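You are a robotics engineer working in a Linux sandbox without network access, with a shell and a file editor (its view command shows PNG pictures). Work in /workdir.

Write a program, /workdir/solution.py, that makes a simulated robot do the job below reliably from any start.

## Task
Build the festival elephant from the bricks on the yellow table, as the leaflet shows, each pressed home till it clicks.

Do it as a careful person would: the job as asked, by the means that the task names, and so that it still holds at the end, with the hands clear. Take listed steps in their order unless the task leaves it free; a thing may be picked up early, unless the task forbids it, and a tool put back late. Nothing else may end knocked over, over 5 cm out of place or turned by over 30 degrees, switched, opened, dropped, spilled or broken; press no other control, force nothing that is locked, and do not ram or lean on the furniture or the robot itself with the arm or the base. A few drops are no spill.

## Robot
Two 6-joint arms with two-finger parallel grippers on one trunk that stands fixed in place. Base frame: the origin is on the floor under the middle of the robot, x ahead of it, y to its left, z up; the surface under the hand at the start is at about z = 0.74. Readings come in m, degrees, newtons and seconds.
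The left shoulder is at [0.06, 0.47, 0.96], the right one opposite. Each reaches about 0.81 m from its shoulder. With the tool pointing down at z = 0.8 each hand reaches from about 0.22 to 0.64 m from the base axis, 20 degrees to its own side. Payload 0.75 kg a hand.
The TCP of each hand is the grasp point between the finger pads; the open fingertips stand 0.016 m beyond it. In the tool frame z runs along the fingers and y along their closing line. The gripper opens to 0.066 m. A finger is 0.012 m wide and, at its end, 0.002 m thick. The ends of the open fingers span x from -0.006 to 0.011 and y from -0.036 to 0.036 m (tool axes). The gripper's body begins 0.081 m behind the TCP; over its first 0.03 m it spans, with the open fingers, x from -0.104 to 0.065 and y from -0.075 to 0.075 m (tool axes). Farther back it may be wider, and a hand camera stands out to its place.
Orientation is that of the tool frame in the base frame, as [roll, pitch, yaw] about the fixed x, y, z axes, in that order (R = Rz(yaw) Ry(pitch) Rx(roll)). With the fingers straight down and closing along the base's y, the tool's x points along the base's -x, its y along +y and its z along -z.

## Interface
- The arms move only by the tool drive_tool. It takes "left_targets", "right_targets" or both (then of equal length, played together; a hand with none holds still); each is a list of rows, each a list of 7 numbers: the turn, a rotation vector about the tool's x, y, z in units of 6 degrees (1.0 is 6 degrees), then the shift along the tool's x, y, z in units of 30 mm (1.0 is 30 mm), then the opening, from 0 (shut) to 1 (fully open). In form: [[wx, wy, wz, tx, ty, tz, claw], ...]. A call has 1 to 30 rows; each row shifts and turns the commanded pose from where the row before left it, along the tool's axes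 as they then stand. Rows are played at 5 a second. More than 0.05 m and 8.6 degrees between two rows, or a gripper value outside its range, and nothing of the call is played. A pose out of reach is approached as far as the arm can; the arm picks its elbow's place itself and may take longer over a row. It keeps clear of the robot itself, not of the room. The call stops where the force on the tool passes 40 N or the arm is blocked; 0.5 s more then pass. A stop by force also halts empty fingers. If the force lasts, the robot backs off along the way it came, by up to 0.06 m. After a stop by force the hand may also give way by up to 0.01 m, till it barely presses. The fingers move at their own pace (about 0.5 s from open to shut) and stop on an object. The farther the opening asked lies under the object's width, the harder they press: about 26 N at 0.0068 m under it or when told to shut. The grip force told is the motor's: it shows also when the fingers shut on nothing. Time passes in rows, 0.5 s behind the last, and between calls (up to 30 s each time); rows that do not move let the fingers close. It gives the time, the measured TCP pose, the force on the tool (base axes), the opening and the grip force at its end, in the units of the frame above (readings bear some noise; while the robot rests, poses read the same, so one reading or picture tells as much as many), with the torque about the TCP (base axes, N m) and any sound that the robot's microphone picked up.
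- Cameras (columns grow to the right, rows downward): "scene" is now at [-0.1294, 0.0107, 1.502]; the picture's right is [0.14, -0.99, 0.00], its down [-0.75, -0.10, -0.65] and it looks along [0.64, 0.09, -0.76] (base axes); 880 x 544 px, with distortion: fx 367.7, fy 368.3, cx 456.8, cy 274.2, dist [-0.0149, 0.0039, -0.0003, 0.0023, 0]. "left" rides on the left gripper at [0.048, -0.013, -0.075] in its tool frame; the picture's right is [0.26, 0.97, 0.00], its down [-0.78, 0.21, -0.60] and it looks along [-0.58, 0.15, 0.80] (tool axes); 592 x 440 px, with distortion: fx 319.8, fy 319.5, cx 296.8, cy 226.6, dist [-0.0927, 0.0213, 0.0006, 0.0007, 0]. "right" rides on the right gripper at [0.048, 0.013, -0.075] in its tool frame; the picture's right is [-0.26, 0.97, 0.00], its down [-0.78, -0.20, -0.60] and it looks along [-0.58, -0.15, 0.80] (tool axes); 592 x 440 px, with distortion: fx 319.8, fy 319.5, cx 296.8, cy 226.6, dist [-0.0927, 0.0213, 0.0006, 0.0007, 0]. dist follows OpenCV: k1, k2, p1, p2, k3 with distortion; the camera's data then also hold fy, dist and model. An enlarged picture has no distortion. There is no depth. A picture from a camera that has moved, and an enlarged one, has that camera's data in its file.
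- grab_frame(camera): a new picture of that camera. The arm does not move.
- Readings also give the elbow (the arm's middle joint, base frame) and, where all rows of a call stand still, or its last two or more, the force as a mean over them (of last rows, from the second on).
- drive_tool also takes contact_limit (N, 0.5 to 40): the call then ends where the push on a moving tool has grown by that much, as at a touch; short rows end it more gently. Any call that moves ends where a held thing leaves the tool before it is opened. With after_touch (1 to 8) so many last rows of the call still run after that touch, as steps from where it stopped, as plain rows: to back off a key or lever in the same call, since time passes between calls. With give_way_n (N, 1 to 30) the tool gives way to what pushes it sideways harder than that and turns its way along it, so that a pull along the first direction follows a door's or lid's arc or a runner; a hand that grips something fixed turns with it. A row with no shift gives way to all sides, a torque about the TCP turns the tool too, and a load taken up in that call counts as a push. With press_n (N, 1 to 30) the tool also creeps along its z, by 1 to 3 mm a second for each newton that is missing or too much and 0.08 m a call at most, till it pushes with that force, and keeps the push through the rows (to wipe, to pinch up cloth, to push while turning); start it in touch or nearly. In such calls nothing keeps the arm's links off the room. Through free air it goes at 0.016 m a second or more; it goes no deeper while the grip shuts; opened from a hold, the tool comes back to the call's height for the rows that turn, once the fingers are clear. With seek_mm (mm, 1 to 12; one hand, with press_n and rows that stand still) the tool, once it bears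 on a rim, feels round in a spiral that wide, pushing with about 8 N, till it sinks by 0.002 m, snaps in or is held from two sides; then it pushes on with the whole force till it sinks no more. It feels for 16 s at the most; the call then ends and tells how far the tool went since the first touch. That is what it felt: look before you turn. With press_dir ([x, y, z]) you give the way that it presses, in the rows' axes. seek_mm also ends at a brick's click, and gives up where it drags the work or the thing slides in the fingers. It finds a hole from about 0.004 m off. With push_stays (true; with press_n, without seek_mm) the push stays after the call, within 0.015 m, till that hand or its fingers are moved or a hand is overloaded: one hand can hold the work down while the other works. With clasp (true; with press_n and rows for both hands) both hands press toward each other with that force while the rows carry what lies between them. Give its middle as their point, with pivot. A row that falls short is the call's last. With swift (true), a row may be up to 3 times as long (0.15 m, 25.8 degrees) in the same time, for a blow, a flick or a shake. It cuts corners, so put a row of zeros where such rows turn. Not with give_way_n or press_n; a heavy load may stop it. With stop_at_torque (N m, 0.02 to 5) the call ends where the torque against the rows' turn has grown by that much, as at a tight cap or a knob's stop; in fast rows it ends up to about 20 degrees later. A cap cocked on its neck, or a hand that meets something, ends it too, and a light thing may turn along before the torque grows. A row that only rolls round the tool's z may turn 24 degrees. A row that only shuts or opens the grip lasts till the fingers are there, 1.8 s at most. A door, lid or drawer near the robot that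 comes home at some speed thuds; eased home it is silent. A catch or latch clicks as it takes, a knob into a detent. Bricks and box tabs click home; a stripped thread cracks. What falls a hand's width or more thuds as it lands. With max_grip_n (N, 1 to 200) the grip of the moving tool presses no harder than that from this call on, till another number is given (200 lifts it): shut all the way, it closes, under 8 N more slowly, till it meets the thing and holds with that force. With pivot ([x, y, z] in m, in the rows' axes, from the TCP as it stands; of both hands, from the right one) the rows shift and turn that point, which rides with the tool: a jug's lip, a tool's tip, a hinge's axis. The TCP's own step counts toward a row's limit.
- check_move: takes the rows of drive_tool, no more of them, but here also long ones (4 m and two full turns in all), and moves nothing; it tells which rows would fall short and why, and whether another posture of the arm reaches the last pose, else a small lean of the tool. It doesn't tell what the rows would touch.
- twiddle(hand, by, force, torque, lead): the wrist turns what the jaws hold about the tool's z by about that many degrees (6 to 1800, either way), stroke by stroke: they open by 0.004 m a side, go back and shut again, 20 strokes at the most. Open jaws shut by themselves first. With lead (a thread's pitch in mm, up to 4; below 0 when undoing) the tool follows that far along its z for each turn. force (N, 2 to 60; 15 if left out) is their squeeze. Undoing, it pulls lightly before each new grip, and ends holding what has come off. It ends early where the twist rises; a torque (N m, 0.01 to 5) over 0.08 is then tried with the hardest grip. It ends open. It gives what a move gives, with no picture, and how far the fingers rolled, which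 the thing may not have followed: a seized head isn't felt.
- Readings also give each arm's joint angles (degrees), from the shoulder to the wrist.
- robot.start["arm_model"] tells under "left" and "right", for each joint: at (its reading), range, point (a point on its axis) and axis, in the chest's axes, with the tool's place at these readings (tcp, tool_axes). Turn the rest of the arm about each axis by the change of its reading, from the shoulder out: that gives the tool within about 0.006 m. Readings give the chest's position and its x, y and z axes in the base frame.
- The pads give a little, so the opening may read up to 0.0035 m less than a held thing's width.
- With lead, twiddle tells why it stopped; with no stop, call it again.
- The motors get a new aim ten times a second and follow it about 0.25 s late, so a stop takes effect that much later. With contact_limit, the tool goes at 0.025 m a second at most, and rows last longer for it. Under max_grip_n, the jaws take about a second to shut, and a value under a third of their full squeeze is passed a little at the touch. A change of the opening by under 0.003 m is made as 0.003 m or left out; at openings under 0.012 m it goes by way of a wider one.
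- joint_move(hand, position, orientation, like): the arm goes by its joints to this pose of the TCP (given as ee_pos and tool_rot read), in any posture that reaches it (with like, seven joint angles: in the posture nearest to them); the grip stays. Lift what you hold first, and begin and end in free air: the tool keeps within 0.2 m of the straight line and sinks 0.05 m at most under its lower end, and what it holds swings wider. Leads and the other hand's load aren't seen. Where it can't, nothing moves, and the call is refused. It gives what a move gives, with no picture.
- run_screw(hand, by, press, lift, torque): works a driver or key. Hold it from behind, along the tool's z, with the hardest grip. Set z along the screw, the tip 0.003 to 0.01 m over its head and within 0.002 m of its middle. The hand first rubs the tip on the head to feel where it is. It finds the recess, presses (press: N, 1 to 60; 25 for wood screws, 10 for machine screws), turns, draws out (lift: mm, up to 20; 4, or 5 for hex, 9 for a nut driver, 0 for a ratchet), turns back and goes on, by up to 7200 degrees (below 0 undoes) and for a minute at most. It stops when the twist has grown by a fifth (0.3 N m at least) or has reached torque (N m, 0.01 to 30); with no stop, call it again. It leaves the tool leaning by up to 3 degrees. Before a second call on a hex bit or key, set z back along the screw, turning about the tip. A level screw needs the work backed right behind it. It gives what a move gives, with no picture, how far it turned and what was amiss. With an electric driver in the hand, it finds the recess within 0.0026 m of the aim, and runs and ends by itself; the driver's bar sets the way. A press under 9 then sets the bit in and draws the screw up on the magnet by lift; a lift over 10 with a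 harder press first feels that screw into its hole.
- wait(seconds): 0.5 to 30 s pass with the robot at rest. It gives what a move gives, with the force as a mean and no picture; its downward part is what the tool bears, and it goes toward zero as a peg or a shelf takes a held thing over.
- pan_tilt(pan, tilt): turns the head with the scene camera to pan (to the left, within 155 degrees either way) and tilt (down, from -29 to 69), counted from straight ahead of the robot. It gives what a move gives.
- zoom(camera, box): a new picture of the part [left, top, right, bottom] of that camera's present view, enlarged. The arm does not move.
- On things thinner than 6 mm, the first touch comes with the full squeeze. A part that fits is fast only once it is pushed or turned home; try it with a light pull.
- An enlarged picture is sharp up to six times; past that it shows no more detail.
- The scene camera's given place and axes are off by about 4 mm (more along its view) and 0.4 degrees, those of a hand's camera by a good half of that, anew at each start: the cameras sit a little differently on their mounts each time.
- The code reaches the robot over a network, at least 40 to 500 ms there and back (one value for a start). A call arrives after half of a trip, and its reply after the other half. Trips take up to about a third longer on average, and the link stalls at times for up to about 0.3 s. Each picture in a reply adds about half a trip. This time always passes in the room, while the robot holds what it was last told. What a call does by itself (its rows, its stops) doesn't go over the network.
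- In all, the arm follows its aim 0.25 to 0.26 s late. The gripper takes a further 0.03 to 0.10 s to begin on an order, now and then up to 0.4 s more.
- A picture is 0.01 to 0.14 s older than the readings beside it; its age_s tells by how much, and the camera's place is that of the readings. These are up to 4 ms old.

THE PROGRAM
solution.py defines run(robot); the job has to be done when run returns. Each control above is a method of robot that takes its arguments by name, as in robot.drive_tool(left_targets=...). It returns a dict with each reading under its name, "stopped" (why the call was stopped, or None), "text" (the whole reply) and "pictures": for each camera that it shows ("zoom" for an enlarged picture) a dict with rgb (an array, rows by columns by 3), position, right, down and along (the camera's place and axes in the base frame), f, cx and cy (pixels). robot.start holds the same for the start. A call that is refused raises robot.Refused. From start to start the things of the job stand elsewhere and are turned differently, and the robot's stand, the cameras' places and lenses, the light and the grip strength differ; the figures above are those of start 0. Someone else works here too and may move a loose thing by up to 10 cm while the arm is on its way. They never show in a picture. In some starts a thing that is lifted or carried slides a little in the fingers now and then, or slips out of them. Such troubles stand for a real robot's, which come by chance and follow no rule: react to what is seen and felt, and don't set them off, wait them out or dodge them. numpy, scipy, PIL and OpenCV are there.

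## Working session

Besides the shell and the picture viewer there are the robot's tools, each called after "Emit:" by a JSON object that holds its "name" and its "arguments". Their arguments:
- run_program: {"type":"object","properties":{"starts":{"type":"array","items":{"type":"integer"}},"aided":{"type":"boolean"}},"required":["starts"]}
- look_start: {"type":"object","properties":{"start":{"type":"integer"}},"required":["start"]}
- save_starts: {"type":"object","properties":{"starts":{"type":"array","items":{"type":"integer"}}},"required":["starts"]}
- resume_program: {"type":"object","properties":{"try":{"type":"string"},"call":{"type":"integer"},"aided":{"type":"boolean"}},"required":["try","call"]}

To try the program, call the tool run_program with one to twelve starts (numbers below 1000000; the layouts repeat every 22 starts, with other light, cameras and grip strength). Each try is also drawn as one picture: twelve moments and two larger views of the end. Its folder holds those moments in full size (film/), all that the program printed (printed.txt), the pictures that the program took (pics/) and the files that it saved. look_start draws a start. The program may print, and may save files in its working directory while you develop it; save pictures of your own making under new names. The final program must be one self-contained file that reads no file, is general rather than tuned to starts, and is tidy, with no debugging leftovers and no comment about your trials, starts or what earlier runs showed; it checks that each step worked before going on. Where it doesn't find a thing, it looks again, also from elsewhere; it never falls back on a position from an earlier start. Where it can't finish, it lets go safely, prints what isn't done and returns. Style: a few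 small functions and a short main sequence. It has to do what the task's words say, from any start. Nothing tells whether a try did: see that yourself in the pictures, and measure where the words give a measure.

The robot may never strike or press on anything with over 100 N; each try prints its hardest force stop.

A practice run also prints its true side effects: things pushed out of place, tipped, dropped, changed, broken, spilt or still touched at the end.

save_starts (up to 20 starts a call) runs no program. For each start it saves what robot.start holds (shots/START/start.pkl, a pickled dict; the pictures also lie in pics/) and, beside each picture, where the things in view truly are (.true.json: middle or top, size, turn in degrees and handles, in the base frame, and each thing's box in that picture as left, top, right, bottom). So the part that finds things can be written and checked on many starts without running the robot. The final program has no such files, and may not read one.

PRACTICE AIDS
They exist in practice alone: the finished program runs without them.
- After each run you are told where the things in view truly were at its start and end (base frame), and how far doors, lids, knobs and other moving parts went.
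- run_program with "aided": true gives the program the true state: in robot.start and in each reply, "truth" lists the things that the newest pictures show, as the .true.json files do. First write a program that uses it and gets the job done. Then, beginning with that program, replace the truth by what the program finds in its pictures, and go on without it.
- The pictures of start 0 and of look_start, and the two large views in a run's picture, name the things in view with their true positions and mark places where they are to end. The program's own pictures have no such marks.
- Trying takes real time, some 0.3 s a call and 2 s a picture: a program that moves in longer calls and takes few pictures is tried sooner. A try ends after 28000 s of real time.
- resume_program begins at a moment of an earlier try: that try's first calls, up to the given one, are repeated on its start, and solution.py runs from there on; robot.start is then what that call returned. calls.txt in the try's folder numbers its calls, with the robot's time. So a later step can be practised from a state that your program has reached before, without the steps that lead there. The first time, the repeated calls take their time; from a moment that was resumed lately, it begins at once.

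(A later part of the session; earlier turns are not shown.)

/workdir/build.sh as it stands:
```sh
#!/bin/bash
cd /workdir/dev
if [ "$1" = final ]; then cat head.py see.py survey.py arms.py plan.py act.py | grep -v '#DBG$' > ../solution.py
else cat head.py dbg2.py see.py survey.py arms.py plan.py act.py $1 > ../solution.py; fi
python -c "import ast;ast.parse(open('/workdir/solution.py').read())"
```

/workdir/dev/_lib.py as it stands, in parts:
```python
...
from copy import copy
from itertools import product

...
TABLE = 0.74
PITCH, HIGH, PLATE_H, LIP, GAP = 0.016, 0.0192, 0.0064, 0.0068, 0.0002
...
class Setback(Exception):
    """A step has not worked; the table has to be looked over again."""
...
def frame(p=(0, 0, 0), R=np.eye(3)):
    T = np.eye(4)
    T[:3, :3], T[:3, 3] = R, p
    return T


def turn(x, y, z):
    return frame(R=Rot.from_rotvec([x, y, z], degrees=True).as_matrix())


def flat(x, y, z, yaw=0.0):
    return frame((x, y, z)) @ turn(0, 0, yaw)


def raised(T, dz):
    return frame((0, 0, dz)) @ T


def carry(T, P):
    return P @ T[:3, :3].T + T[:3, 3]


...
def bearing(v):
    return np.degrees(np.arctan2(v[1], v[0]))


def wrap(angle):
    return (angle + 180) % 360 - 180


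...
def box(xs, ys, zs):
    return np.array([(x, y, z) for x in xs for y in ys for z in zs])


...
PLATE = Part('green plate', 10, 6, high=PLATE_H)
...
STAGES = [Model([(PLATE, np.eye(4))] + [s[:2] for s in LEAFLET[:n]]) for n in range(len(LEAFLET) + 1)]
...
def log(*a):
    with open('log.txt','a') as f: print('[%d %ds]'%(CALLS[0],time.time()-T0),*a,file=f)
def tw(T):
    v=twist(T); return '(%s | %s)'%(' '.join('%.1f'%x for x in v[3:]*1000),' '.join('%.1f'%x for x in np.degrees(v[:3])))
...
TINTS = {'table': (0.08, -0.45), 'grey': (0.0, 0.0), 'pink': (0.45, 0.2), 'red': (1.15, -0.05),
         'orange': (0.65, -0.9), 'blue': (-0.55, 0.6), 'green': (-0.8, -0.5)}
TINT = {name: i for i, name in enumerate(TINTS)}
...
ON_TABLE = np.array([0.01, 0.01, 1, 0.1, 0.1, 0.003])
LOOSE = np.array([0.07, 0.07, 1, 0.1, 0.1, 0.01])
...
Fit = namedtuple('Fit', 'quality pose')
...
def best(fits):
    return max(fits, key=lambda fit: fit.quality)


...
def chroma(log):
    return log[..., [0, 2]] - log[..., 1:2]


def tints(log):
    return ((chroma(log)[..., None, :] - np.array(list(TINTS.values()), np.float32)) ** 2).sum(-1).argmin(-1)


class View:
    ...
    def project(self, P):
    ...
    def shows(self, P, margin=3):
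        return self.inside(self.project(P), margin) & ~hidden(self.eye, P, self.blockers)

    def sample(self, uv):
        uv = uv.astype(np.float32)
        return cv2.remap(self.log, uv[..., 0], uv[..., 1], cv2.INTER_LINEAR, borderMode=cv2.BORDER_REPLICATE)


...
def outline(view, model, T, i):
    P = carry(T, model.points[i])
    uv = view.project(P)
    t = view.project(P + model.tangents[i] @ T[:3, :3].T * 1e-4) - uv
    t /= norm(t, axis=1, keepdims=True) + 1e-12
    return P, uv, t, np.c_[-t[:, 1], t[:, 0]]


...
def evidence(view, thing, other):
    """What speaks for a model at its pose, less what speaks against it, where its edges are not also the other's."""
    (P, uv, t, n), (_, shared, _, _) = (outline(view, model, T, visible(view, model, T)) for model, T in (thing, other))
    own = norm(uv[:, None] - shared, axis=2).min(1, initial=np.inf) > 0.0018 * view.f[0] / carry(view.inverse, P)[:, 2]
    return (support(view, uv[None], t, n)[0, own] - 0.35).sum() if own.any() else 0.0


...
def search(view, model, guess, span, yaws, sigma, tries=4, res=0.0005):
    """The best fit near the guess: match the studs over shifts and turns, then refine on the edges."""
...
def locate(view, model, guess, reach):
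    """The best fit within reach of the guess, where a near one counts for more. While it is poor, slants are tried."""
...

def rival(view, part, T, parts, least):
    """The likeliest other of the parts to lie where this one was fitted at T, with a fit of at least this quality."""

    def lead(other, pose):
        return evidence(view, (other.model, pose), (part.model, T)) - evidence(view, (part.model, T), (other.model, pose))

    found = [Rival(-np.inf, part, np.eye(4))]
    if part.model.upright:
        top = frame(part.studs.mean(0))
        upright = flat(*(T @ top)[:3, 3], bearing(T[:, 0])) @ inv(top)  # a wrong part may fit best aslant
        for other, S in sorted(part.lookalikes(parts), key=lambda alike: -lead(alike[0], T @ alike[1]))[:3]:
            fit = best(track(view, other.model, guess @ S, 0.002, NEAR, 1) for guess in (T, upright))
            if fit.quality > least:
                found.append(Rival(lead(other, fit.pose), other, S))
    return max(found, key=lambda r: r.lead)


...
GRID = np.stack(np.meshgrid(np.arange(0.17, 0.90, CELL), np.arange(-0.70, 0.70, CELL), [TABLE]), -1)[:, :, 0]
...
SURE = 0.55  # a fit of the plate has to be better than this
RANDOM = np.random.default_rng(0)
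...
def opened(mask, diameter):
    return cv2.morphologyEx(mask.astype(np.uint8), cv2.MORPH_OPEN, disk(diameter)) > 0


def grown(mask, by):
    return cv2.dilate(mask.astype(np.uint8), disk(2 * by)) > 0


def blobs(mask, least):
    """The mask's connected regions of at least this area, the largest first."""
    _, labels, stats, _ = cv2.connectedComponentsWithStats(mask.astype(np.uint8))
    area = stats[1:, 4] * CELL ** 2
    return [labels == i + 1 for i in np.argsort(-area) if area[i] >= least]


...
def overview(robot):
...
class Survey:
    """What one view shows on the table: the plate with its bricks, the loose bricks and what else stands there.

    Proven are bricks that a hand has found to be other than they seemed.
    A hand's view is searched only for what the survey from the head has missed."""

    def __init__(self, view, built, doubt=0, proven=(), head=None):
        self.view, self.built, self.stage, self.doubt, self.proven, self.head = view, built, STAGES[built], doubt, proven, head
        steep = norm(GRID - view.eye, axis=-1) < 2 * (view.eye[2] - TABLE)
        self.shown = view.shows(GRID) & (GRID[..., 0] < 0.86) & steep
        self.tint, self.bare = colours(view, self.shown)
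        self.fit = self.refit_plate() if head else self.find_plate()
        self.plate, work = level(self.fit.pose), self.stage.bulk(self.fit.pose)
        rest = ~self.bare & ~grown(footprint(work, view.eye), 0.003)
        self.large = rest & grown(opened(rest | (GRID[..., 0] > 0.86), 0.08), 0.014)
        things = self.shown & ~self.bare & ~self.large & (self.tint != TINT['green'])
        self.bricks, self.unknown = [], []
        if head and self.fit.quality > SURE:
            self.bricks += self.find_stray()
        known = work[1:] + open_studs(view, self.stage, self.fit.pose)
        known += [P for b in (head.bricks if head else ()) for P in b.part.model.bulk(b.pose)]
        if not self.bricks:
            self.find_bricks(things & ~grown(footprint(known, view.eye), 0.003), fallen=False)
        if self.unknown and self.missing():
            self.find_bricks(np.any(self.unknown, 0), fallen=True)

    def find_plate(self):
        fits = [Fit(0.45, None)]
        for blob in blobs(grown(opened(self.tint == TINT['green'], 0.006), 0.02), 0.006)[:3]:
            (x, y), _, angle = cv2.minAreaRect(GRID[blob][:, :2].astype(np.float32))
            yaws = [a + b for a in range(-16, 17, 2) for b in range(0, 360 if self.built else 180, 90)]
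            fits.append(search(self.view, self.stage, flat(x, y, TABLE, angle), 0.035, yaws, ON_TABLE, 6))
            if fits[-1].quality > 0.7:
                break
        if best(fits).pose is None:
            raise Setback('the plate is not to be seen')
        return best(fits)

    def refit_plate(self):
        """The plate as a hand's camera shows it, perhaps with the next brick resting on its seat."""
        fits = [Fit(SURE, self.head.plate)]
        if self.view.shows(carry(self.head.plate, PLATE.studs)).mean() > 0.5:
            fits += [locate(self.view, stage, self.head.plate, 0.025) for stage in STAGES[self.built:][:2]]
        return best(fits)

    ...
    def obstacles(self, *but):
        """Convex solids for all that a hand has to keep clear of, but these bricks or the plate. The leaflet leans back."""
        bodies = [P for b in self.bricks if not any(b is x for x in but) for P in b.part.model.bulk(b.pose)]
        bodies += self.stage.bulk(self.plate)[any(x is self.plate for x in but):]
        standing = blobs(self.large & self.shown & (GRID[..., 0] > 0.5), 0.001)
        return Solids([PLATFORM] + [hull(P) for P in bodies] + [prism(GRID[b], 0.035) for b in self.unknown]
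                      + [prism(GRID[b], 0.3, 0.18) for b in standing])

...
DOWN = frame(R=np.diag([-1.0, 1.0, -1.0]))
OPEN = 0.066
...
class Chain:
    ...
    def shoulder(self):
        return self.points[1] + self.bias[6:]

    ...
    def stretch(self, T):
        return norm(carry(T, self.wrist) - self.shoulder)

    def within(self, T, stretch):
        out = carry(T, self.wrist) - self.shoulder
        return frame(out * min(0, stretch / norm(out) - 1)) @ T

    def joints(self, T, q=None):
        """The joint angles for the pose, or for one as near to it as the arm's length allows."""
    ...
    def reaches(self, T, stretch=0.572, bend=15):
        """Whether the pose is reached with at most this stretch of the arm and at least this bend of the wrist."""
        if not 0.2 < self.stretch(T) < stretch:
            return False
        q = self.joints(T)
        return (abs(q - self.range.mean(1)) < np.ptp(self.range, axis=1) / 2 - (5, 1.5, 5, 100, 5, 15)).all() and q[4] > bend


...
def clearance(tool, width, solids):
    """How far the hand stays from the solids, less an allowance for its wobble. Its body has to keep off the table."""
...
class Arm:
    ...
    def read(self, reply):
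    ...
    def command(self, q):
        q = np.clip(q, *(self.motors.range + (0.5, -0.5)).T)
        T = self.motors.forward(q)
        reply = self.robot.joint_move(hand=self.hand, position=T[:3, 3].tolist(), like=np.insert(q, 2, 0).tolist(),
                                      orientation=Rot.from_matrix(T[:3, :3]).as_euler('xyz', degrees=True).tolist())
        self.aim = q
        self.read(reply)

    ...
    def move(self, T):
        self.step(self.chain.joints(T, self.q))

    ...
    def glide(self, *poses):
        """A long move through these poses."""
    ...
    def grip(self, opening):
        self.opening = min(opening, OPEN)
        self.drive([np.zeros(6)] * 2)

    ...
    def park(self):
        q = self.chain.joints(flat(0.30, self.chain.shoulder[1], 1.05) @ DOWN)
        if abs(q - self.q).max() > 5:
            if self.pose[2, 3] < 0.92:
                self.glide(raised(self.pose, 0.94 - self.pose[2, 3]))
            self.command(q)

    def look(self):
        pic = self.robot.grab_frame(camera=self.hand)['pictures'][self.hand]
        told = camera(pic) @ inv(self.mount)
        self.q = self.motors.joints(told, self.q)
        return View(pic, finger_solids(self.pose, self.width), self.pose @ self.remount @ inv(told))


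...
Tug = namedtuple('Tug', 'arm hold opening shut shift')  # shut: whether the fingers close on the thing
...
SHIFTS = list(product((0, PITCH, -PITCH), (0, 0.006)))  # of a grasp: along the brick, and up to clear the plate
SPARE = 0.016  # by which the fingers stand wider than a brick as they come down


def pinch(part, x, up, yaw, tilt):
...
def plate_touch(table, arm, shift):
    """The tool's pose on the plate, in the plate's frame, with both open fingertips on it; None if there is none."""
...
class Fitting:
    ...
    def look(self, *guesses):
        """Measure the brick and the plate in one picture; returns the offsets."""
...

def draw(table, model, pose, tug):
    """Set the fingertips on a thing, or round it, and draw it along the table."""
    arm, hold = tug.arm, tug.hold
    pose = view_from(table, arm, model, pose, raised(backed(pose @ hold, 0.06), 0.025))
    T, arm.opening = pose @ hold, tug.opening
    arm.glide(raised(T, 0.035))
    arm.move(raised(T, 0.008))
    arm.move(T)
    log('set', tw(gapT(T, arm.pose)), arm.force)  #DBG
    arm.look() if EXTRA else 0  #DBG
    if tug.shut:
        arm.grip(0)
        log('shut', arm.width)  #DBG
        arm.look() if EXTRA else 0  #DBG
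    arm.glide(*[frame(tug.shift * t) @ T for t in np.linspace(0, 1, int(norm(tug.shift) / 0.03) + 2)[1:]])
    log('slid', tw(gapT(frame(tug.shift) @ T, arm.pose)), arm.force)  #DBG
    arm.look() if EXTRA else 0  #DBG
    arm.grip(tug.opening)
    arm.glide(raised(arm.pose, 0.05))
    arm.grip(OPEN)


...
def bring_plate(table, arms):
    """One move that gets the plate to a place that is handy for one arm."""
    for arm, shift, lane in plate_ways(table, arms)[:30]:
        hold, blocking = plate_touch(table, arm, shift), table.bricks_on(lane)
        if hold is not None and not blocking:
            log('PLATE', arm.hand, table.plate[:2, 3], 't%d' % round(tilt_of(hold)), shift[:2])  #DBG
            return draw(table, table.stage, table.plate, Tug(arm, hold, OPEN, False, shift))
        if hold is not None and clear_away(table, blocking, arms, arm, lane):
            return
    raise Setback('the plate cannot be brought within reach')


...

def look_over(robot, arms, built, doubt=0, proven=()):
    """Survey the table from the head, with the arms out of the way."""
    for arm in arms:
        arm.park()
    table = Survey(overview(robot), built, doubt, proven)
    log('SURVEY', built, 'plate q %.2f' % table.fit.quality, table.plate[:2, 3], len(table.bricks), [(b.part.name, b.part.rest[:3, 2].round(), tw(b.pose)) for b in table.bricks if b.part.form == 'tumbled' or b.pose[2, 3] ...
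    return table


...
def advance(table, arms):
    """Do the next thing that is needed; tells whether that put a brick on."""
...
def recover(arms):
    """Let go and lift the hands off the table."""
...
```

```bash
cd /workdir && python - <<'EOF'
def sub(path, old, new):
    s = open(path).read(); assert s.count(old) == 1, (path, old, s.count(old)); open(path, 'w').write(s.replace(old, new))

# 1. shadows are no ramps
sub('dev/see.py', '''def rival(view, part, T, parts, least):''', '''def lacks_ramp(view, part, T):
    """Whether this is a slope with the table's hue where its ramp should be. A shadow may have a ramp's outline."""
    ramp = view.sample(view.project(carry(T, box((0.009, 0.012), np.linspace(-0.011, 0.011, 5), (0.011,))))[None])
    return part.form == 'slope' and np.median(chroma(ramp)[..., 1]) < TINTS['table'][1] + 0.1


def rival(view, part, T, parts, least):''')
sub('dev/see.py', '''        return evidence(view, (other.model, pose), (part.model, T)) - evidence(view, (part.model, T), (other.model, pose))
''', '''        edges = evidence(view, (other.model, pose), (part.model, T)) - evidence(view, (part.model, T), (other.model, pose))
        return edges + 12 * lacks_ramp(view, part, T) - 12 * lacks_ramp(view, other, pose)
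''')

# 2. the plate has to stay down
sub('dev/plan.py', '''SPARE = 0.016  # by which the fingers stand wider than a brick as they come down
''', '''SPARE = 0.016  # by which the fingers stand wider than a brick as they come down
SPREAD = 0.062  # the opening at which both fingertips fit loosely between the plate's studs
''')
sub('dev/act.py', '''def draw(table, model, pose, tug):''', '''def leave_plate(table, arm, hold):
    """Lift the fingertips off the plate. If it hangs on them by its studs, it is set down and they take another opening."""
    down = arm.pose
    for change in (-0.004, 0.004, 0, -0.008, 0.004):
        arm.glide(raised(down, 0.025))
        view = arm.look()
        fit = best(locate(view, table.stage, T @ inv(hold), 0.025) for T in (down, arm.pose))
        log('LEAVE', round(fit.quality, 2), 'rose %.1f of %.1f' % ((fit.pose @ hold - down)[2, 3] * 1000, (arm.pose - down)[2, 3] * 1000), arm.width)  #DBG
        if fit.quality < SURE or (fit.pose @ hold - down)[2, 3] < 0.012:
            return
        arm.move(raised(down, 0.006))
        arm.grip(SPREAD + change)
    raise Setback('the plate hangs on the fingers')


def draw(table, model, pose, tug):''')
sub('dev/act.py', '''    arm.grip(tug.opening)
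    arm.glide(raised(arm.pose, 0.05))
''', '''    if model is table.stage:
        leave_plate(table, arm, hold)
    arm.grip(tug.opening)
    arm.glide(raised(arm.pose, 0.05))
''')
sub('dev/act.py', 'Tug(arm, hold, OPEN, False, shift)', 'Tug(arm, hold, SPREAD, False, shift)')

# 3. the hands look for the plate
sub('dev/head.py', 'from itertools import product', 'from itertools import chain, product')
sub('dev/survey.py', '''    Proven are bricks that a hand has found to be other than they seemed.
    A hand's view is searched only for what the survey from the head has missed."""

    def __init__(self, view, built, doubt=0, proven=(), head=None):''', '''    Proven are bricks that a hand has found to be other than they seemed. The other views are taken if the plate isn't found.
    A hand's view is searched only for what the survey from the head has missed."""

    def __init__(self, view, built, doubt=0, proven=(), head=None, other_views=()):''')
sub('dev/survey.py', 'self.refit_plate() if head else self.find_plate()', 'self.refit_plate() if head else self.find_plate(other_views)')
s = open('dev/survey.py').read()
a, b = s.index('    def find_plate(self):'), s.index('    def refit_plate(self):')
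open('dev/survey.py', 'w').write(s[:a] + '''    def fit_plate(self, view, green, sigma):
        fits = [Fit(0.0, np.eye(4))]
        for blob in blobs(grown(opened(green, 0.006), 0.02), 0.006)[:3]:
            (x, y), _, angle = cv2.minAreaRect(GRID[blob][:, :2].astype(np.float32))
            yaws = [a + b for a in range(-16, 17, 2) for b in range(0, 360 if self.built else 180, 90)]
            fits.append(search(view, self.stage, flat(x, y, TABLE, angle), 0.035, yaws, sigma, 6))
            if fits[-1].quality > 0.7:
                break
        return best(fits)

    def find_plate(self, other_views):
        fit = self.fit_plate(self.view, self.tint == TINT['green'], ON_TABLE)
        fit = Fit(0, None) if BLIND and BLIND.pop() else fit  #DBG
        if fit.quality > 0.45:
            return fit
        for view in other_views:
            fit = self.fit_plate(view, (tints(view.sample(view.project(GRID))) == TINT['green']) & view.shows(GRID), LOOSE)
            log('SEEK', view.eye, round(fit.quality, 2), tw(fit.pose), view.shows(carry(fit.pose, PLATE.studs)).mean())  #DBG
            if fit.quality > 0.6 and view.shows(carry(fit.pose, PLATE.studs)).mean() > 0.7:
                return fit
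        raise Setback('the plate is not to be seen')

''' + s[b:])
sub('dev/head.py', 'from itertools import chain, product', 'from itertools import product')
sub('dev/act.py', '''def look_over(robot, arms, built, doubt=0, proven=()):''', '''def hand_views(arms):
    """Views of the table from the hands, taken one by one."""
    for x, out, arm in product((0.26, 0.43), (0.06, 0.19, 0.32), arms):
        P = (x, out * np.sign(arm.chain.shoulder[1]), 0.97) + RANDOM.uniform(-0.03, 0.03, 3)
        arm.command(arm.chain.joints(arm.chain.within(flat(*P) @ DOWN, 0.57)))
        view = arm.look()
        arm.park()
        yield view


def look_over(robot, arms, built, doubt=0, proven=()):''')
sub('dev/act.py', 'Survey(overview(robot), built, doubt, proven)', 'Survey(overview(robot), built, doubt, proven, other_views=hand_views(arms))')
open('dev/dbg2.py', 'a').write('BLIND=[]\n')
EOF
./build.sh && cp solution.py dev/_lib.py && python dev/t102.py
cat > dev/r24.py <<'EOF'
def go(robot, arms):
    arm = arms[0]
    class Tb: stage = STAGES[0]
    plate = locate(arm.look(), STAGES[0], flat(0.39, 0.19, 0.74, -151), 0.035)
    log('plate', plate.quality, tw(plate.pose))
    leave_plate(Tb, arm, flat(0, 0, PLATE_H - 0.002, 90) @ DOWN @ flat(0, 0, -0.018))
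    arm.grip(SPREAD); arm.glide(raised(arm.pose, 0.05)); arm.grip(OPEN)
    look_over(robot, arms, 0)
    for k in range(2):
        BLIND.append(1)
        table = look_over(robot, arms, 0)
    try: advance(table, arms)
    except Setback as e: log('!!', e); recover(arms)
    look_over(robot, arms, 1)
EOF
python rs.py 4427 r24.py
```

```text
head slope 140 leads of the false rival [-60. -54. -42. -21. -17.  -7.]
   hue 140 [[-0.02, -0.01, -0.01, 0.01, 0.03, 0.06, 0.16], [-0.32, -0.23, -0.17, -0.12, -0.1, -0.09, -0.08]]
       -7.1 [ 0.162 -0.317] ('067_start1118', 'head')
       -12.2 [ 0.056 -0.186] ('068_start2204', 'head')
       -15.1 [ 0.03  -0.168] ('094_start4417', 'head')
       -15.9 [ 0.027 -0.187] ('094_start4413', 'head')
       -17.2 [ 0.034 -0.202] ('094_start4418', 'head')
       -17.5 [ 0.035 -0.225] ('069_start2218', 'head')
head one 70 leads of the false rival [-41. -38. -35. -28. -27. -22.]
   hue 70 [[0.05, 0.06, 0.07, 0.08, 0.09, 0.11, 0.14], [-0.5, -0.47, -0.46, -0.44, -0.42, -0.4, -0.36]]
       -22.4 [ 0.091 -0.435] ('095_start4421', 'head')
       -26.9 [ 0.074 -0.425] ('067_start43', 'head')
       -27.1 [ 0.082 -0.457] ('059_start1105', 'head')
       -27.2 [ 0.091 -0.406] ('068_start2200', 'head')
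       -27.3 [ 0.098 -0.469] ('069_start2221', 'head')
       -27.5 [ 0.113 -0.462] ('092_start4400', 'head')
hand slope 130 leads of the false rival [-99. -47. -36. -19.  -2.   0.]
   hue 130 [[-0.02, -0.02, -0.01, 0.01, 0.03, 0.05, 0.08], [-0.22, -0.22, -0.18, -0.13, -0.1, -0.09, -0.08]]
       0.0 [ 0.02  -0.193] ('067_start1118', 's/677_left.png')
       0.0 [ 0.024 -0.209] ('067_start40', 's/746_left.png')
       0.0 [ 0.022 -0.196] ('069_start2218', 's/787_left.png')
       0.0 [ 0.039 -0.211] ('094_start4418', 's/693_left.png')
       -2.7 [ 0.032 -0.209] ('068_start2200', 's/690_left.png')
       -6.2 [ 0.025 -0.195] ('067_start21', 's/718_left.png')
hand one 65 leads of the false rival [-99. -35. -28. -22. -14.  -6.]
   hue 59 [[0.06, 0.07, 0.07, 0.08, 0.09, 0.11, 0.12], [-0.49, -0.48, -0.47, -0.45, -0.44, -0.43, -0.42]]
       -5.7 [ 0.091 -0.45 ] ('095_start4421', 's/369_left.png')
       -11.3 [ 0.09  -0.446] ('092_start4405', 's/389_left.png')
       -14.8 [ 0.091 -0.443] ('068_start2200', 's/366_left.png')
       -20.0 [ 0.082 -0.453] ('059_start1105', 's/373_left.png')
       -20.8 [ 0.092 -0.452] ('095_start4423', '/353_right.png')
       -21.7 [ 0.079 -0.419] ('068_start2210', 's/361_left.png')
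```

Emit:
{"name": "resume_program", "arguments": {"try": "095_start4427", "call": 45}}

```text
start 4427: the program ran to its end; ended at 171 s after 79 calls; force stops 0; side effects: none; picture: runs/098_start4427/film.png
truly, at the start (base frame, m): green base plate middle [0.357, 0.001, 0.745], turned -152.0 degrees; grey two-by-two brick middle [0.631, 0.225, 0.752], turned -145.0 degrees; grey two-by-two brick middle [0.493, -0.287, 0.752], turned 146.0 degrees; grey two-by-six brick middle [0.534, -0.077, 0.752], turned -100.0 degrees; grey two-by-two sloped brick middle [0.323, 0.247, 0.752], turned 49.0 degrees; grey one-by-two brick middle [0.514, 0.239, 0.752], turned 69.0 degrees; red two-by-four brick middle [0.438, -0.212, 0.752], turned 92.0 degrees; grey two-by-four brick middle [0.299, -0.183, 0.752], turned 170.0 degrees; pink two-by-four brick middle [0.64, -0.109, 0.752], turned -117.0 degrees; grey two-by-two sloped brick middle [0.563, 0.22, 0.752], turned -108.0 degrees; blue two-by-two brick middle [0.501, 0.084, 0.752], turned -22.0 degrees; orange round brick middle [0.555, -0.242, 0.752], turned -139.0 degrees
truly, at the end (base frame, m): green base plate middle [0.39, 0.192, 0.745], turned -151.0 degrees; grey two-by-two brick middle [0.568, 0.319, 0.752], turned -106.0 degrees; grey two-by-two brick middle [0.493, -0.287, 0.752], turned 146.0 degrees; grey two-by-six brick middle [0.534, -0.077, 0.752], turned -100.0 degrees; grey two-by-two sloped brick middle [0.296, 0.305, 0.752], turned -5.0 degrees; grey one-by-two brick middle [0.514, 0.239, 0.752], turned 69.0 degrees; red two-by-four brick middle [0.438, -0.212, 0.752], turned 92.0 degrees; grey two-by-four brick middle [0.299, -0.183, 0.752], turned 170.0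 degrees; pink two-by-four brick middle [0.64, -0.109, 0.752], turned -117.0 degrees; grey two-by-two sloped brick middle [0.563, 0.22, 0.752], turned -108.0 degrees; blue two-by-two brick middle [0.501, 0.084, 0.752], turned -22.0 degrees; orange round brick middle [0.555, -0.242, 0.752], turned -139.0 degrees
[0 2s] MOUNT left [ 2.111  1.444 -1.111]
[0 3s] MOUNT right [ 1.222 -0.556 -0.778]
[2 5s] plate 0.8819731856578343 (390.0 192.8 739.5 | -2.3 -1.0 -148.6)
[4 9s] LEAVE 0.88 rose 34.3 of 36.8 0.0651
[8 15s] LEAVE 0.9 rose -2.7 of 27.1 0.0583
[22 34s] SURVEY 0 plate q 0.93 [0.393 0.195] 11 [] unknown []
[34 50s] SEEK [0.217 0.037 1.011] 0.72 (378.9 196.3 731.2 | -0.1 2.1 30.7) 0.4166666666666667
[37 54s] SEEK [ 0.181 -0.031  1.063] 0.8 (343.4 225.4 751.4 | 1.9 -3.9 118.1) 0.21666666666666667
[40 58s] SEEK [0.215 0.195 1.044] 0.7 (382.2 191.9 733.2 | -0.7 2.2 30.9) 0.9666666666666667
[40 62s] SURVEY 0 plate q 0.70 [0.382 0.192] 11 [] unknown []
[52 79s] SEEK [0.234 0.07  1.01 ] 0.73 (379.5 195.1 732.5 | -0.5 2.2 30.8) 0.7166666666666667
[52 83s] SURVEY 0 plate q 0.73 [0.38  0.195] 11 [] unknown []
[52 83s] RELAY grey 2x2 [0.636 0.23 ] roll 0 left t-20 [0.57  0.324]
[54 88s] sight grey 2x2 0.81 (-3.8 -6.5 -0.9 | -2.4 1.2 1.3)
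[54 89s]   bias [-0.  -0.3  0.  -2.6 -0.2 -0.5] [-0.8 -4.1  0.5]
[56 91s] sight grey 2x2 0.8 (0.1 -0.8 0.3 | -0.0 -0.2 -0.1)
[56 91s] off (3.1 -0.9 -29.5 | 0.2 0.8 -0.1)
[58 92s] sight grey 2x2 0.77 (0.0 0.0 0.5 | 0.1 0.1 0.1)
[58 92s] off (2.4 -0.9 1.3 | 0.3 0.1 0.5)
[59 94s] gripped 0.0308 (-0.2 -0.4 0.7 | 0.0 0.0 0.1)
[63 101s] laid (-1.4 -0.7 0.2 | 0.2 -0.3 0.1) [-3.6  1.   5.3]
[79 121s] SURVEY 1 plate q 0.82 [0.393 0.195] 11 [] unknown []
```

```bash
cd /workdir && cat > dev/r25.py <<'EOF'
def go(robot, arms):
    arm = arms[0]; rng = np.random.default_rng(5); goal = None
    for k in range(26):
        table = look_over(robot, arms, 0, 1)
        if goal is not None: log('MISS', ((table.plate[:3, 3] - goal) * 1000).round(0), 'yaw', round(bearing(table.plate[:, 0])))
        goal = np.array([(0.39, 0.16, TABLE), (0.35, 0.05, TABLE)][k % 2]) + np.r_[rng.uniform(-0.01, 0.01, 2), 0]
        shift = goal - table.plate[:3, 3]
        solids = table.obstacles(table.plate)
        for _ in range(3000):
            x, y, yaw, tilt = rng.choice((0, 0, 0.04, -0.04)), rng.choice((0, 0, 0, 0.036, -0.036)), 15 * rng.integers(24), rng.choice((0, 0, 0, -12, -24, -34))
            if k % 3 == 0: yaw = yaw // 90 * 90
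            hold = flat(x, y, PLATE_H - 0.002, yaw) @ DOWN @ turn(0, tilt, 0) @ flat(0, 0, -0.018)
            T = table.plate @ hold
            if ((abs(carry(hold, box((0,), (-0.034, 0.034), (0.018,)))[:, :2]) < PLATE.half - 0.005).all()
                and abs(wrap(bearing(-T[:, 0]) - bearing(T[:3, 3] - arm.chain.shoulder))) < 65
                and arm.chain.stretch(T) < 0.56 and clearance(T, OPEN, solids) > 0.003
                and all(arm.chain.reaches(frame(s) @ T) for s in (0 * shift, shift))): break
        else:
            log('none'); hold = plate_touch(table, arm, shift)
        log('HOLD', x, y, yaw, tilt)
        try: draw(table, table.stage, table.plate, Tug(arm, hold, SPREAD, False, shift))
        except Setback as e: log('!!', e); recover(arms)
    for a in arms: a.park()
    keep = [l for l in open('log.txt') if any(w in l for w in ('HOLD', 'MISS', 'LEAVE', '!!', 'HEARD', 'none'))]
    open('log.txt', 'w').writelines(keep)
EOF
python rs.py 4427 r25.py
```

```text
(no output)
```

Emit:
{"name": "resume_program", "arguments": {"try": "095_start4427", "call": 39}}

```text
start 4427: the program ran to its end; ended at 880 s after 573 calls; force stops 0; side effects: none; picture: runs/099_start4427/film.png
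truly, at the start (base frame, m): green base plate middle [0.357, 0.001, 0.745], turned -152.0 degrees; grey two-by-two brick middle [0.631, 0.225, 0.752], turned -145.0 degrees; grey two-by-two brick middle [0.493, -0.287, 0.752], turned 146.0 degrees; grey two-by-six brick middle [0.534, -0.077, 0.752], turned -100.0 degrees; grey two-by-two sloped brick middle [0.323, 0.247, 0.752], turned 49.0 degrees; grey one-by-two brick middle [0.514, 0.239, 0.752], turned 69.0 degrees; red two-by-four brick middle [0.438, -0.212, 0.752], turned 92.0 degrees; grey two-by-four brick middle [0.299, -0.183, 0.752], turned 170.0 degrees; pink two-by-four brick middle [0.64, -0.109, 0.752], turned -117.0 degrees; grey two-by-two sloped brick middle [0.563, 0.22, 0.752], turned -108.0 degrees; blue two-by-two brick middle [0.501, 0.084, 0.752], turned -22.0 degrees; orange round brick middle [0.555, -0.242, 0.752], turned -139.0 degrees
truly, at the end (base frame, m): green base plate middle [0.354, 0.054, 0.745], turned -152.0 degrees; grey two-by-two brick middle [0.631, 0.225, 0.752], turned -145.0 degrees; grey two-by-two brick middle [0.493, -0.287, 0.752], turned 146.0 degrees; grey two-by-six brick middle [0.534, -0.077, 0.752], turned -100.0 degrees; grey two-by-two sloped brick middle [0.296, 0.305, 0.752], turned -5.0 degrees; grey one-by-two brick middle [0.514, 0.239, 0.752], turned 69.0 degrees; red two-by-four brick middle [0.438, -0.212, 0.752], turned 92.0 degrees; grey two-by-four brick middle [0.299, -0.183, 0.752], turned 170.0 degrees; pink two-by-four brick middle [0.64, -0.109, 0.752], turned -117.0 degrees; grey two-by-two sloped brick middle [0.563, 0.22, 0.752], turned -108.0 degrees; blue two-by-two brick middle [0.501, 0.084, 0.752], turned -22.0 degrees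; orange round brick middle [0.555, -0.242, 0.752], turned -139.0 degrees
[98 180s] MISS [7. 2. 0.] yaw 23
[98 180s] HOLD 0.0 0.0 345 0
[106 194s] LEAVE 0.9 rose -2.2 of 25.1 0.062
[120 215s] MISS [-3. -1.  0.] yaw 25
[120 215s] HOLD 0.0 0.0 345 -34
[128 229s] LEAVE 0.8 rose -6.5 of 21.5 0.062
[142 248s] MISS [10.  2.  0.] yaw 25
[142 248s] HOLD -0.04 0.036 270 0
[150 262s] LEAVE 0.87 rose -6.4 of 28.6 0.062
[164 280s] MISS [ 2. -6.  0.] yaw 25
[164 280s] HOLD 0.0 0.0 285 0
[172 293s] LEAVE 0.91 rose -1.9 of 24.8 0.062
[186 312s] MISS [ 3. -2.  0.] yaw 25
[186 312s] HOLD 0.04 0.0 240 0
[194 325s] LEAVE 0.87 rose -6.0 of 24.6 0.062
[208 343s] MISS [ 2. -6.  0.] yaw 26
[208 343s] HOLD 0.04 0.0 270 0
[216 356s] LEAVE 0.91 rose -6.7 of 21.4 0.062
[230 374s] MISS [9. 2. 0.] yaw 26
[230 374s] HOLD 0.04 0.0 285 0
[238 387s] LEAVE 0.91 rose -6.6 of 24.1 0.062
[252 406s] MISS [ 3. -5.  0.] yaw 26
[252 406s] HOLD 0.0 0.0 345 0
[260 420s] LEAVE 0.89 rose -2.3 of 24.4 0.062
[274 439s] MISS [1. 2. 0.] yaw 26
[274 439s] HOLD 0.0 0.0 270 -24
[282 452s] LEAVE 0.86 rose -5.8 of 24.3 0.062
[296 471s] MISS [ 2. -1.  0.] yaw 27
[296 471s] HOLD -0.04 0.0 255 0
[304 484s] LEAVE 0.89 rose -6.6 of 26.5 0.062
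[318 504s] MISS [6. 0. 0.] yaw 27
[318 504s] HOLD -0.04 0.0 210 -12
[326 518s] LEAVE 0.88 rose -6.5 of 25.1 0.062
[340 538s] MISS [-1. -8.  0.] yaw 27
[340 538s] HOLD 0.04 0.036 270 0
[348 552s] LEAVE 0.89 rose -6.5 of 23.4 0.062
[362 572s] MISS [ 8. -0.  0.] yaw 28
[362 572s] HOLD 0.0 0.0 255 0
[370 586s] LEAVE 0.89 rose -2.2 of 25.9 0.062
[384 606s] MISS [ 1. -3.  0.] yaw 29
[384 606s] HOLD 0.0 -0.036 270 0
[392 620s] LEAVE 0.91 rose -2.1 of 24.7 0.062
[406 640s] MISS [6. 1. 0.] yaw 29
[406 641s] HOLD 0.0 0.0 270 -12
[414 654s] LEAVE 0.86 rose -3.6 of 27.2 0.062
[428 674s] MISS [ 1. -5.  0.] yaw 27
[428 674s] HOLD 0.0 0.0 270 0
[436 689s] LEAVE 0.91 rose -2.3 of 24.6 0.062
[450 710s] MISS [5. 2. 0.] yaw 27
[450 710s] HOLD -0.04 0.0 255 0
[458 724s] LEAVE 0.89 rose -6.3 of 26.5 0.062
[472 745s] MISS [ 2. -5.  0.] yaw 26
[472 745s] HOLD 0.0 0.0 270 -12
[480 758s] LEAVE 0.85 rose -3.8 of 22.9 0.062
[494 778s] MISS [ 5. -3.  0.] yaw 27
[494 778s] HOLD 0.0 0.0 270 0
[502 791s] LEAVE 0.9 rose -2.2 of 25.6 0.062
[516 811s] MISS [ 3. -1.  0.] yaw 27
[516 811s] HOLD 0.0 0.0 225 0
[524 825s] LEAVE 0.9 rose -6.6 of 24.1 0.062
[538 845s] MISS [ 8. -1.  0.] yaw 28
[538 845s] HOLD -0.04 0.0 270 -12
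[546 859s] LEAVE 0.84 rose -7.9 of 28.5 0.062
[560 878s] MISS [ 1. -6.  0.] yaw 28
[560 878s] HOLD -0.04 0.0 255 -12
[568 893s] LEAVE 0.89 rose -7.4 of 22.7 0.062
```

```bash
cd /workdir && sed -i 's/(fit.pose @ hold - down)\[2, 3\] < 0.012:/(fit.pose @ hold - down)[2, 3] < 0.008:/' dev/act.py && ./build.sh final && cp solution.py keep/solution_final_c.py && md5sum solution.py && diff keep/solution_final_b.py solution.py; grep -nE "DBG|BLIND|DEBUG|EXTRA|\blog\(|dump\(|open\(" solution.py; python -m pyflakes solution.py 2>&1 | head; awk 'length>128' solution.py
```

```text
1fec454480354f45fe74e256285c7fe4  solution.py
450a451,456
> def lacks_ramp(view, part, T):
>     """Whether this is a slope with the table's hue where its ramp should be. A shadow may have a ramp's outline."""
>     ramp = view.sample(view.project(carry(T, box((0.009, 0.012), np.linspace(-0.011, 0.011, 5), (0.011,))))[None])
>     return part.form == 'slope' and np.median(chroma(ramp)[..., 1]) < TINTS['table'][1] + 0.1
> 
> 
455c461,462
<         return evidence(view, (other.model, pose), (part.model, T)) - evidence(view, (part.model, T), (other.model, pose))
---
>         edges = evidence(view, (other.model, pose), (part.model, T)) - evidence(view, (part.model, T), (other.model, pose))
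>         return edges + 12 * lacks_ramp(view, part, T) - 12 * lacks_ramp(view, other, pose)
572c579
<     Proven are bricks that a hand has found to be other than they seemed.
---
>     Proven are bricks that a hand has found to be other than they seemed. The other views are taken if the plate isn't found.
575c582
<     def __init__(self, view, built, doubt=0, proven=(), head=None):
---
>     def __init__(self, view, built, doubt=0, proven=(), head=None, other_views=()):
580c587
<         self.fit = self.refit_plate() if head else self.find_plate()
---
>         self.fit = self.refit_plate() if head else self.find_plate(other_views)
595,597c602,604
<     def find_plate(self):
<         fits = [Fit(0.45, None)]
<         for blob in blobs(grown(opened(self.tint == TINT['green'], 0.006), 0.02), 0.006)[:3]:
---
>     def fit_plate(self, view, green, sigma):
>         fits = [Fit(0.0, np.eye(4))]
>         for blob in blobs(grown(opened(green, 0.006), 0.02), 0.006)[:3]:
600c607
<             fits.append(search(self.view, self.stage, flat(x, y, TABLE, angle), 0.035, yaws, ON_TABLE, 6))
---
>             fits.append(search(view, self.stage, flat(x, y, TABLE, angle), 0.035, yaws, sigma, 6))
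603,604d609
<         if best(fits).pose is None:
<             raise Setback('the plate is not to be seen')
606a612,621
>     def find_plate(self, other_views):
>         fit = self.fit_plate(self.view, self.tint == TINT['green'], ON_TABLE)
>         if fit.quality > 0.45:
>             return fit
>         for view in other_views:
>             fit = self.fit_plate(view, (tints(view.sample(view.project(GRID))) == TINT['green']) & view.shows(GRID), LOOSE)
>             if fit.quality > 0.6 and view.shows(carry(fit.pose, PLATE.studs)).mean() > 0.7:
>                 return fit
>         raise Setback('the plate is not to be seen')
> 
1039a1055
> SPREAD = 0.062  # the opening at which both fingertips fit loosely between the plate's studs
1467a1484,1497
> def leave_plate(table, arm, hold):
>     """Lift the fingertips off the plate. If it hangs on them by its studs, it is set down and they take another opening."""
>     down = arm.pose
>     for change in (-0.004, 0.004, 0, -0.008, 0.004):
>         arm.glide(raised(down, 0.025))
>         view = arm.look()
>         fit = best(locate(view, table.stage, T @ inv(hold), 0.025) for T in (down, arm.pose))
>         if fit.quality < SURE or (fit.pose @ hold - down)[2, 3] < 0.008:
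>             return
>         arm.move(raised(down, 0.006))
>         arm.grip(SPREAD + change)
>     raise Setback('the plate hangs on the fingers')
> 
> 
1478a1509,1510
>     if model is table.stage:
>         leave_plate(table, arm, hold)
1525c1557
<             return draw(table, table.stage, table.plate, Tug(arm, hold, OPEN, False, shift))
---
>             return draw(table, table.stage, table.plate, Tug(arm, hold, SPREAD, False, shift))
1544a1577,1586
> def hand_views(arms):
>     """Views of the table from the hands, taken one by one."""
>     for x, out, arm in product((0.26, 0.43), (0.06, 0.19, 0.32), arms):
>         P = (x, out * np.sign(arm.chain.shoulder[1]), 0.97) + RANDOM.uniform(-0.03, 0.03, 3)
>         arm.command(arm.chain.joints(arm.chain.within(flat(*P) @ DOWN, 0.57)))
>         view = arm.look()
>         arm.park()
>         yield view
> 
> 
1549c1591
<     table = Survey(overview(robot), built, doubt, proven)
---
>     table = Survey(overview(robot), built, doubt, proven, other_views=hand_views(arms))
256:        self.log = cv2.GaussianBlur(np.log(self.rgb.astype(np.float32) + 25), (0, 0), 0.8)
567:    tint, hue = tints(log), chroma(np.log(np.maximum(np.exp(log) - 23, 1)))
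python3.13: No module named pyflakes
    yield arm, arm.chain.easiest([eye @ turn(0, 0, yaw) @ DOWN @ turn(0, 13, 0) @ frame(-arm.mount[:3, 3]) for yaw in (90, -90)])
```

Emit:
{"name": "run_program", "arguments": {"starts": [4427,4421]}}

```text
start 4427: the program ran to its end; ended at 1018 s after 765 calls; force stops 0; side effects: none; picture: runs/100_start4427/film.png
truly, at the start (base frame, m): green base plate middle [0.357, 0.001, 0.745], turned -152.0 degrees; grey two-by-two brick middle [0.631, 0.225, 0.752], turned -145.0 degrees; grey two-by-two brick middle [0.493, -0.287, 0.752], turned 146.0 degrees; grey two-by-six brick middle [0.534, -0.077, 0.752], turned -100.0 degrees; grey two-by-two sloped brick middle [0.323, 0.247, 0.752], turned 49.0 degrees; grey one-by-two brick middle [0.514, 0.239, 0.752], turned 69.0 degrees; red two-by-four brick middle [0.438, -0.212, 0.752], turned 92.0 degrees; grey two-by-four brick middle [0.299, -0.183, 0.752], turned 170.0 degrees; pink two-by-four brick middle [0.64, -0.109, 0.752], turned -117.0 degrees; grey two-by-two sloped brick middle [0.563, 0.22, 0.752], turned -108.0 degrees; blue two-by-two brick middle [0.501, 0.084, 0.752], turned -22.0 degrees; orange round brick middle [0.555, -0.242, 0.752], turned -139.0 degrees
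truly, at the end (base frame, m): green base plate middle [0.388, 0.19, 0.745], turned -146.0 degrees; grey two-by-two brick middle [0.349, 0.163, 0.758], turned -56.0 degrees; grey two-by-six brick middle [0.375, 0.181, 0.777], turned 34.0 degrees; red two-by-four brick middle [0.362, 0.172, 0.797], turned -146.0 degrees; pink two-by-four brick middle [0.402, 0.199, 0.816], turned -56.0 degrees; grey two-by-two sloped brick middle [0.428, 0.217, 0.816], turned 34.0 degrees; blue two-by-two brick middle [0.362, 0.172, 0.816], turned 124.0 degrees; orange round brick middle [0.362, 0.172, 0.835], turned -56.0 degrees
The elephant is built.

start 4421: the program ran to its end; ended at 798 s after 827 calls; force stops 0; side effects: none; picture: runs/100_start4421/film.png
truly, at the start (base frame, m): green base plate middle [0.568, -0.207, 0.745], turned -17.0 degrees; grey two-by-two brick middle [0.649, 0.199, 0.752], turned -30.0 degrees; grey two-by-two brick middle [0.537, -0.329, 0.752], turned 25.0 degrees; grey two-by-six brick middle [0.567, 0.246, 0.752], turned -72.0 degrees; grey two-by-two sloped brick middle [0.632, 0.122, 0.752], turned -37.0 degrees; grey one-by-two brick middle [0.492, 0.243, 0.752], turned -61.0 degrees; red two-by-four brick middle [0.505, 0.049, 0.752], turned 149.0 degrees; grey two-by-four brick middle [0.34, -0.196, 0.752], turned -71.0 degrees; pink two-by-four brick middle [0.352, -0.075, 0.752], turned -94.0 degrees; grey two-by-two sloped brick middle [0.444, -0.037, 0.752], turned 112.0 degrees; blue two-by-two brick middle [0.501, 0.376, 0.752], turned -104.0 degrees; orange round brick middle [0.376, 0.035, 0.752], turned 82.0 degrees
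truly, at the end (base frame, m): green base plate middle [0.465, -0.286, 0.745], turned -15.0 degrees; grey two-by-two brick middle [0.449, -0.282, 0.758], turned 165.0 degrees; grey two-by-two brick middle [0.511, -0.299, 0.758], turned -15.0 degrees; grey two-by-six brick middle [0.48, -0.29, 0.777], turned 165.0 degrees; grey two-by-two sloped brick middle [0.418, -0.274, 0.816], turned 165.0 degrees; grey one-by-two brick middle [0.411, -0.271, 0.777], turned 75.0 degrees; grey two-by-four brick middle [0.434, -0.278, 0.796], turned 165.0 degrees; pink two-by-four brick middle [0.449, -0.282, 0.816], turned -105.0 degrees; grey two-by-two sloped brick middle [0.403, -0.269, 0.758], turned 165.0 degrees; blue two-by-two brick middle [0.496, -0.294, 0.816], turned 165.0 degrees; orange round brick middle [0.495, -0.295, 0.835], turned -15.0 degrees
Looking again: a thing seems to have moved
The elephant is built.
```

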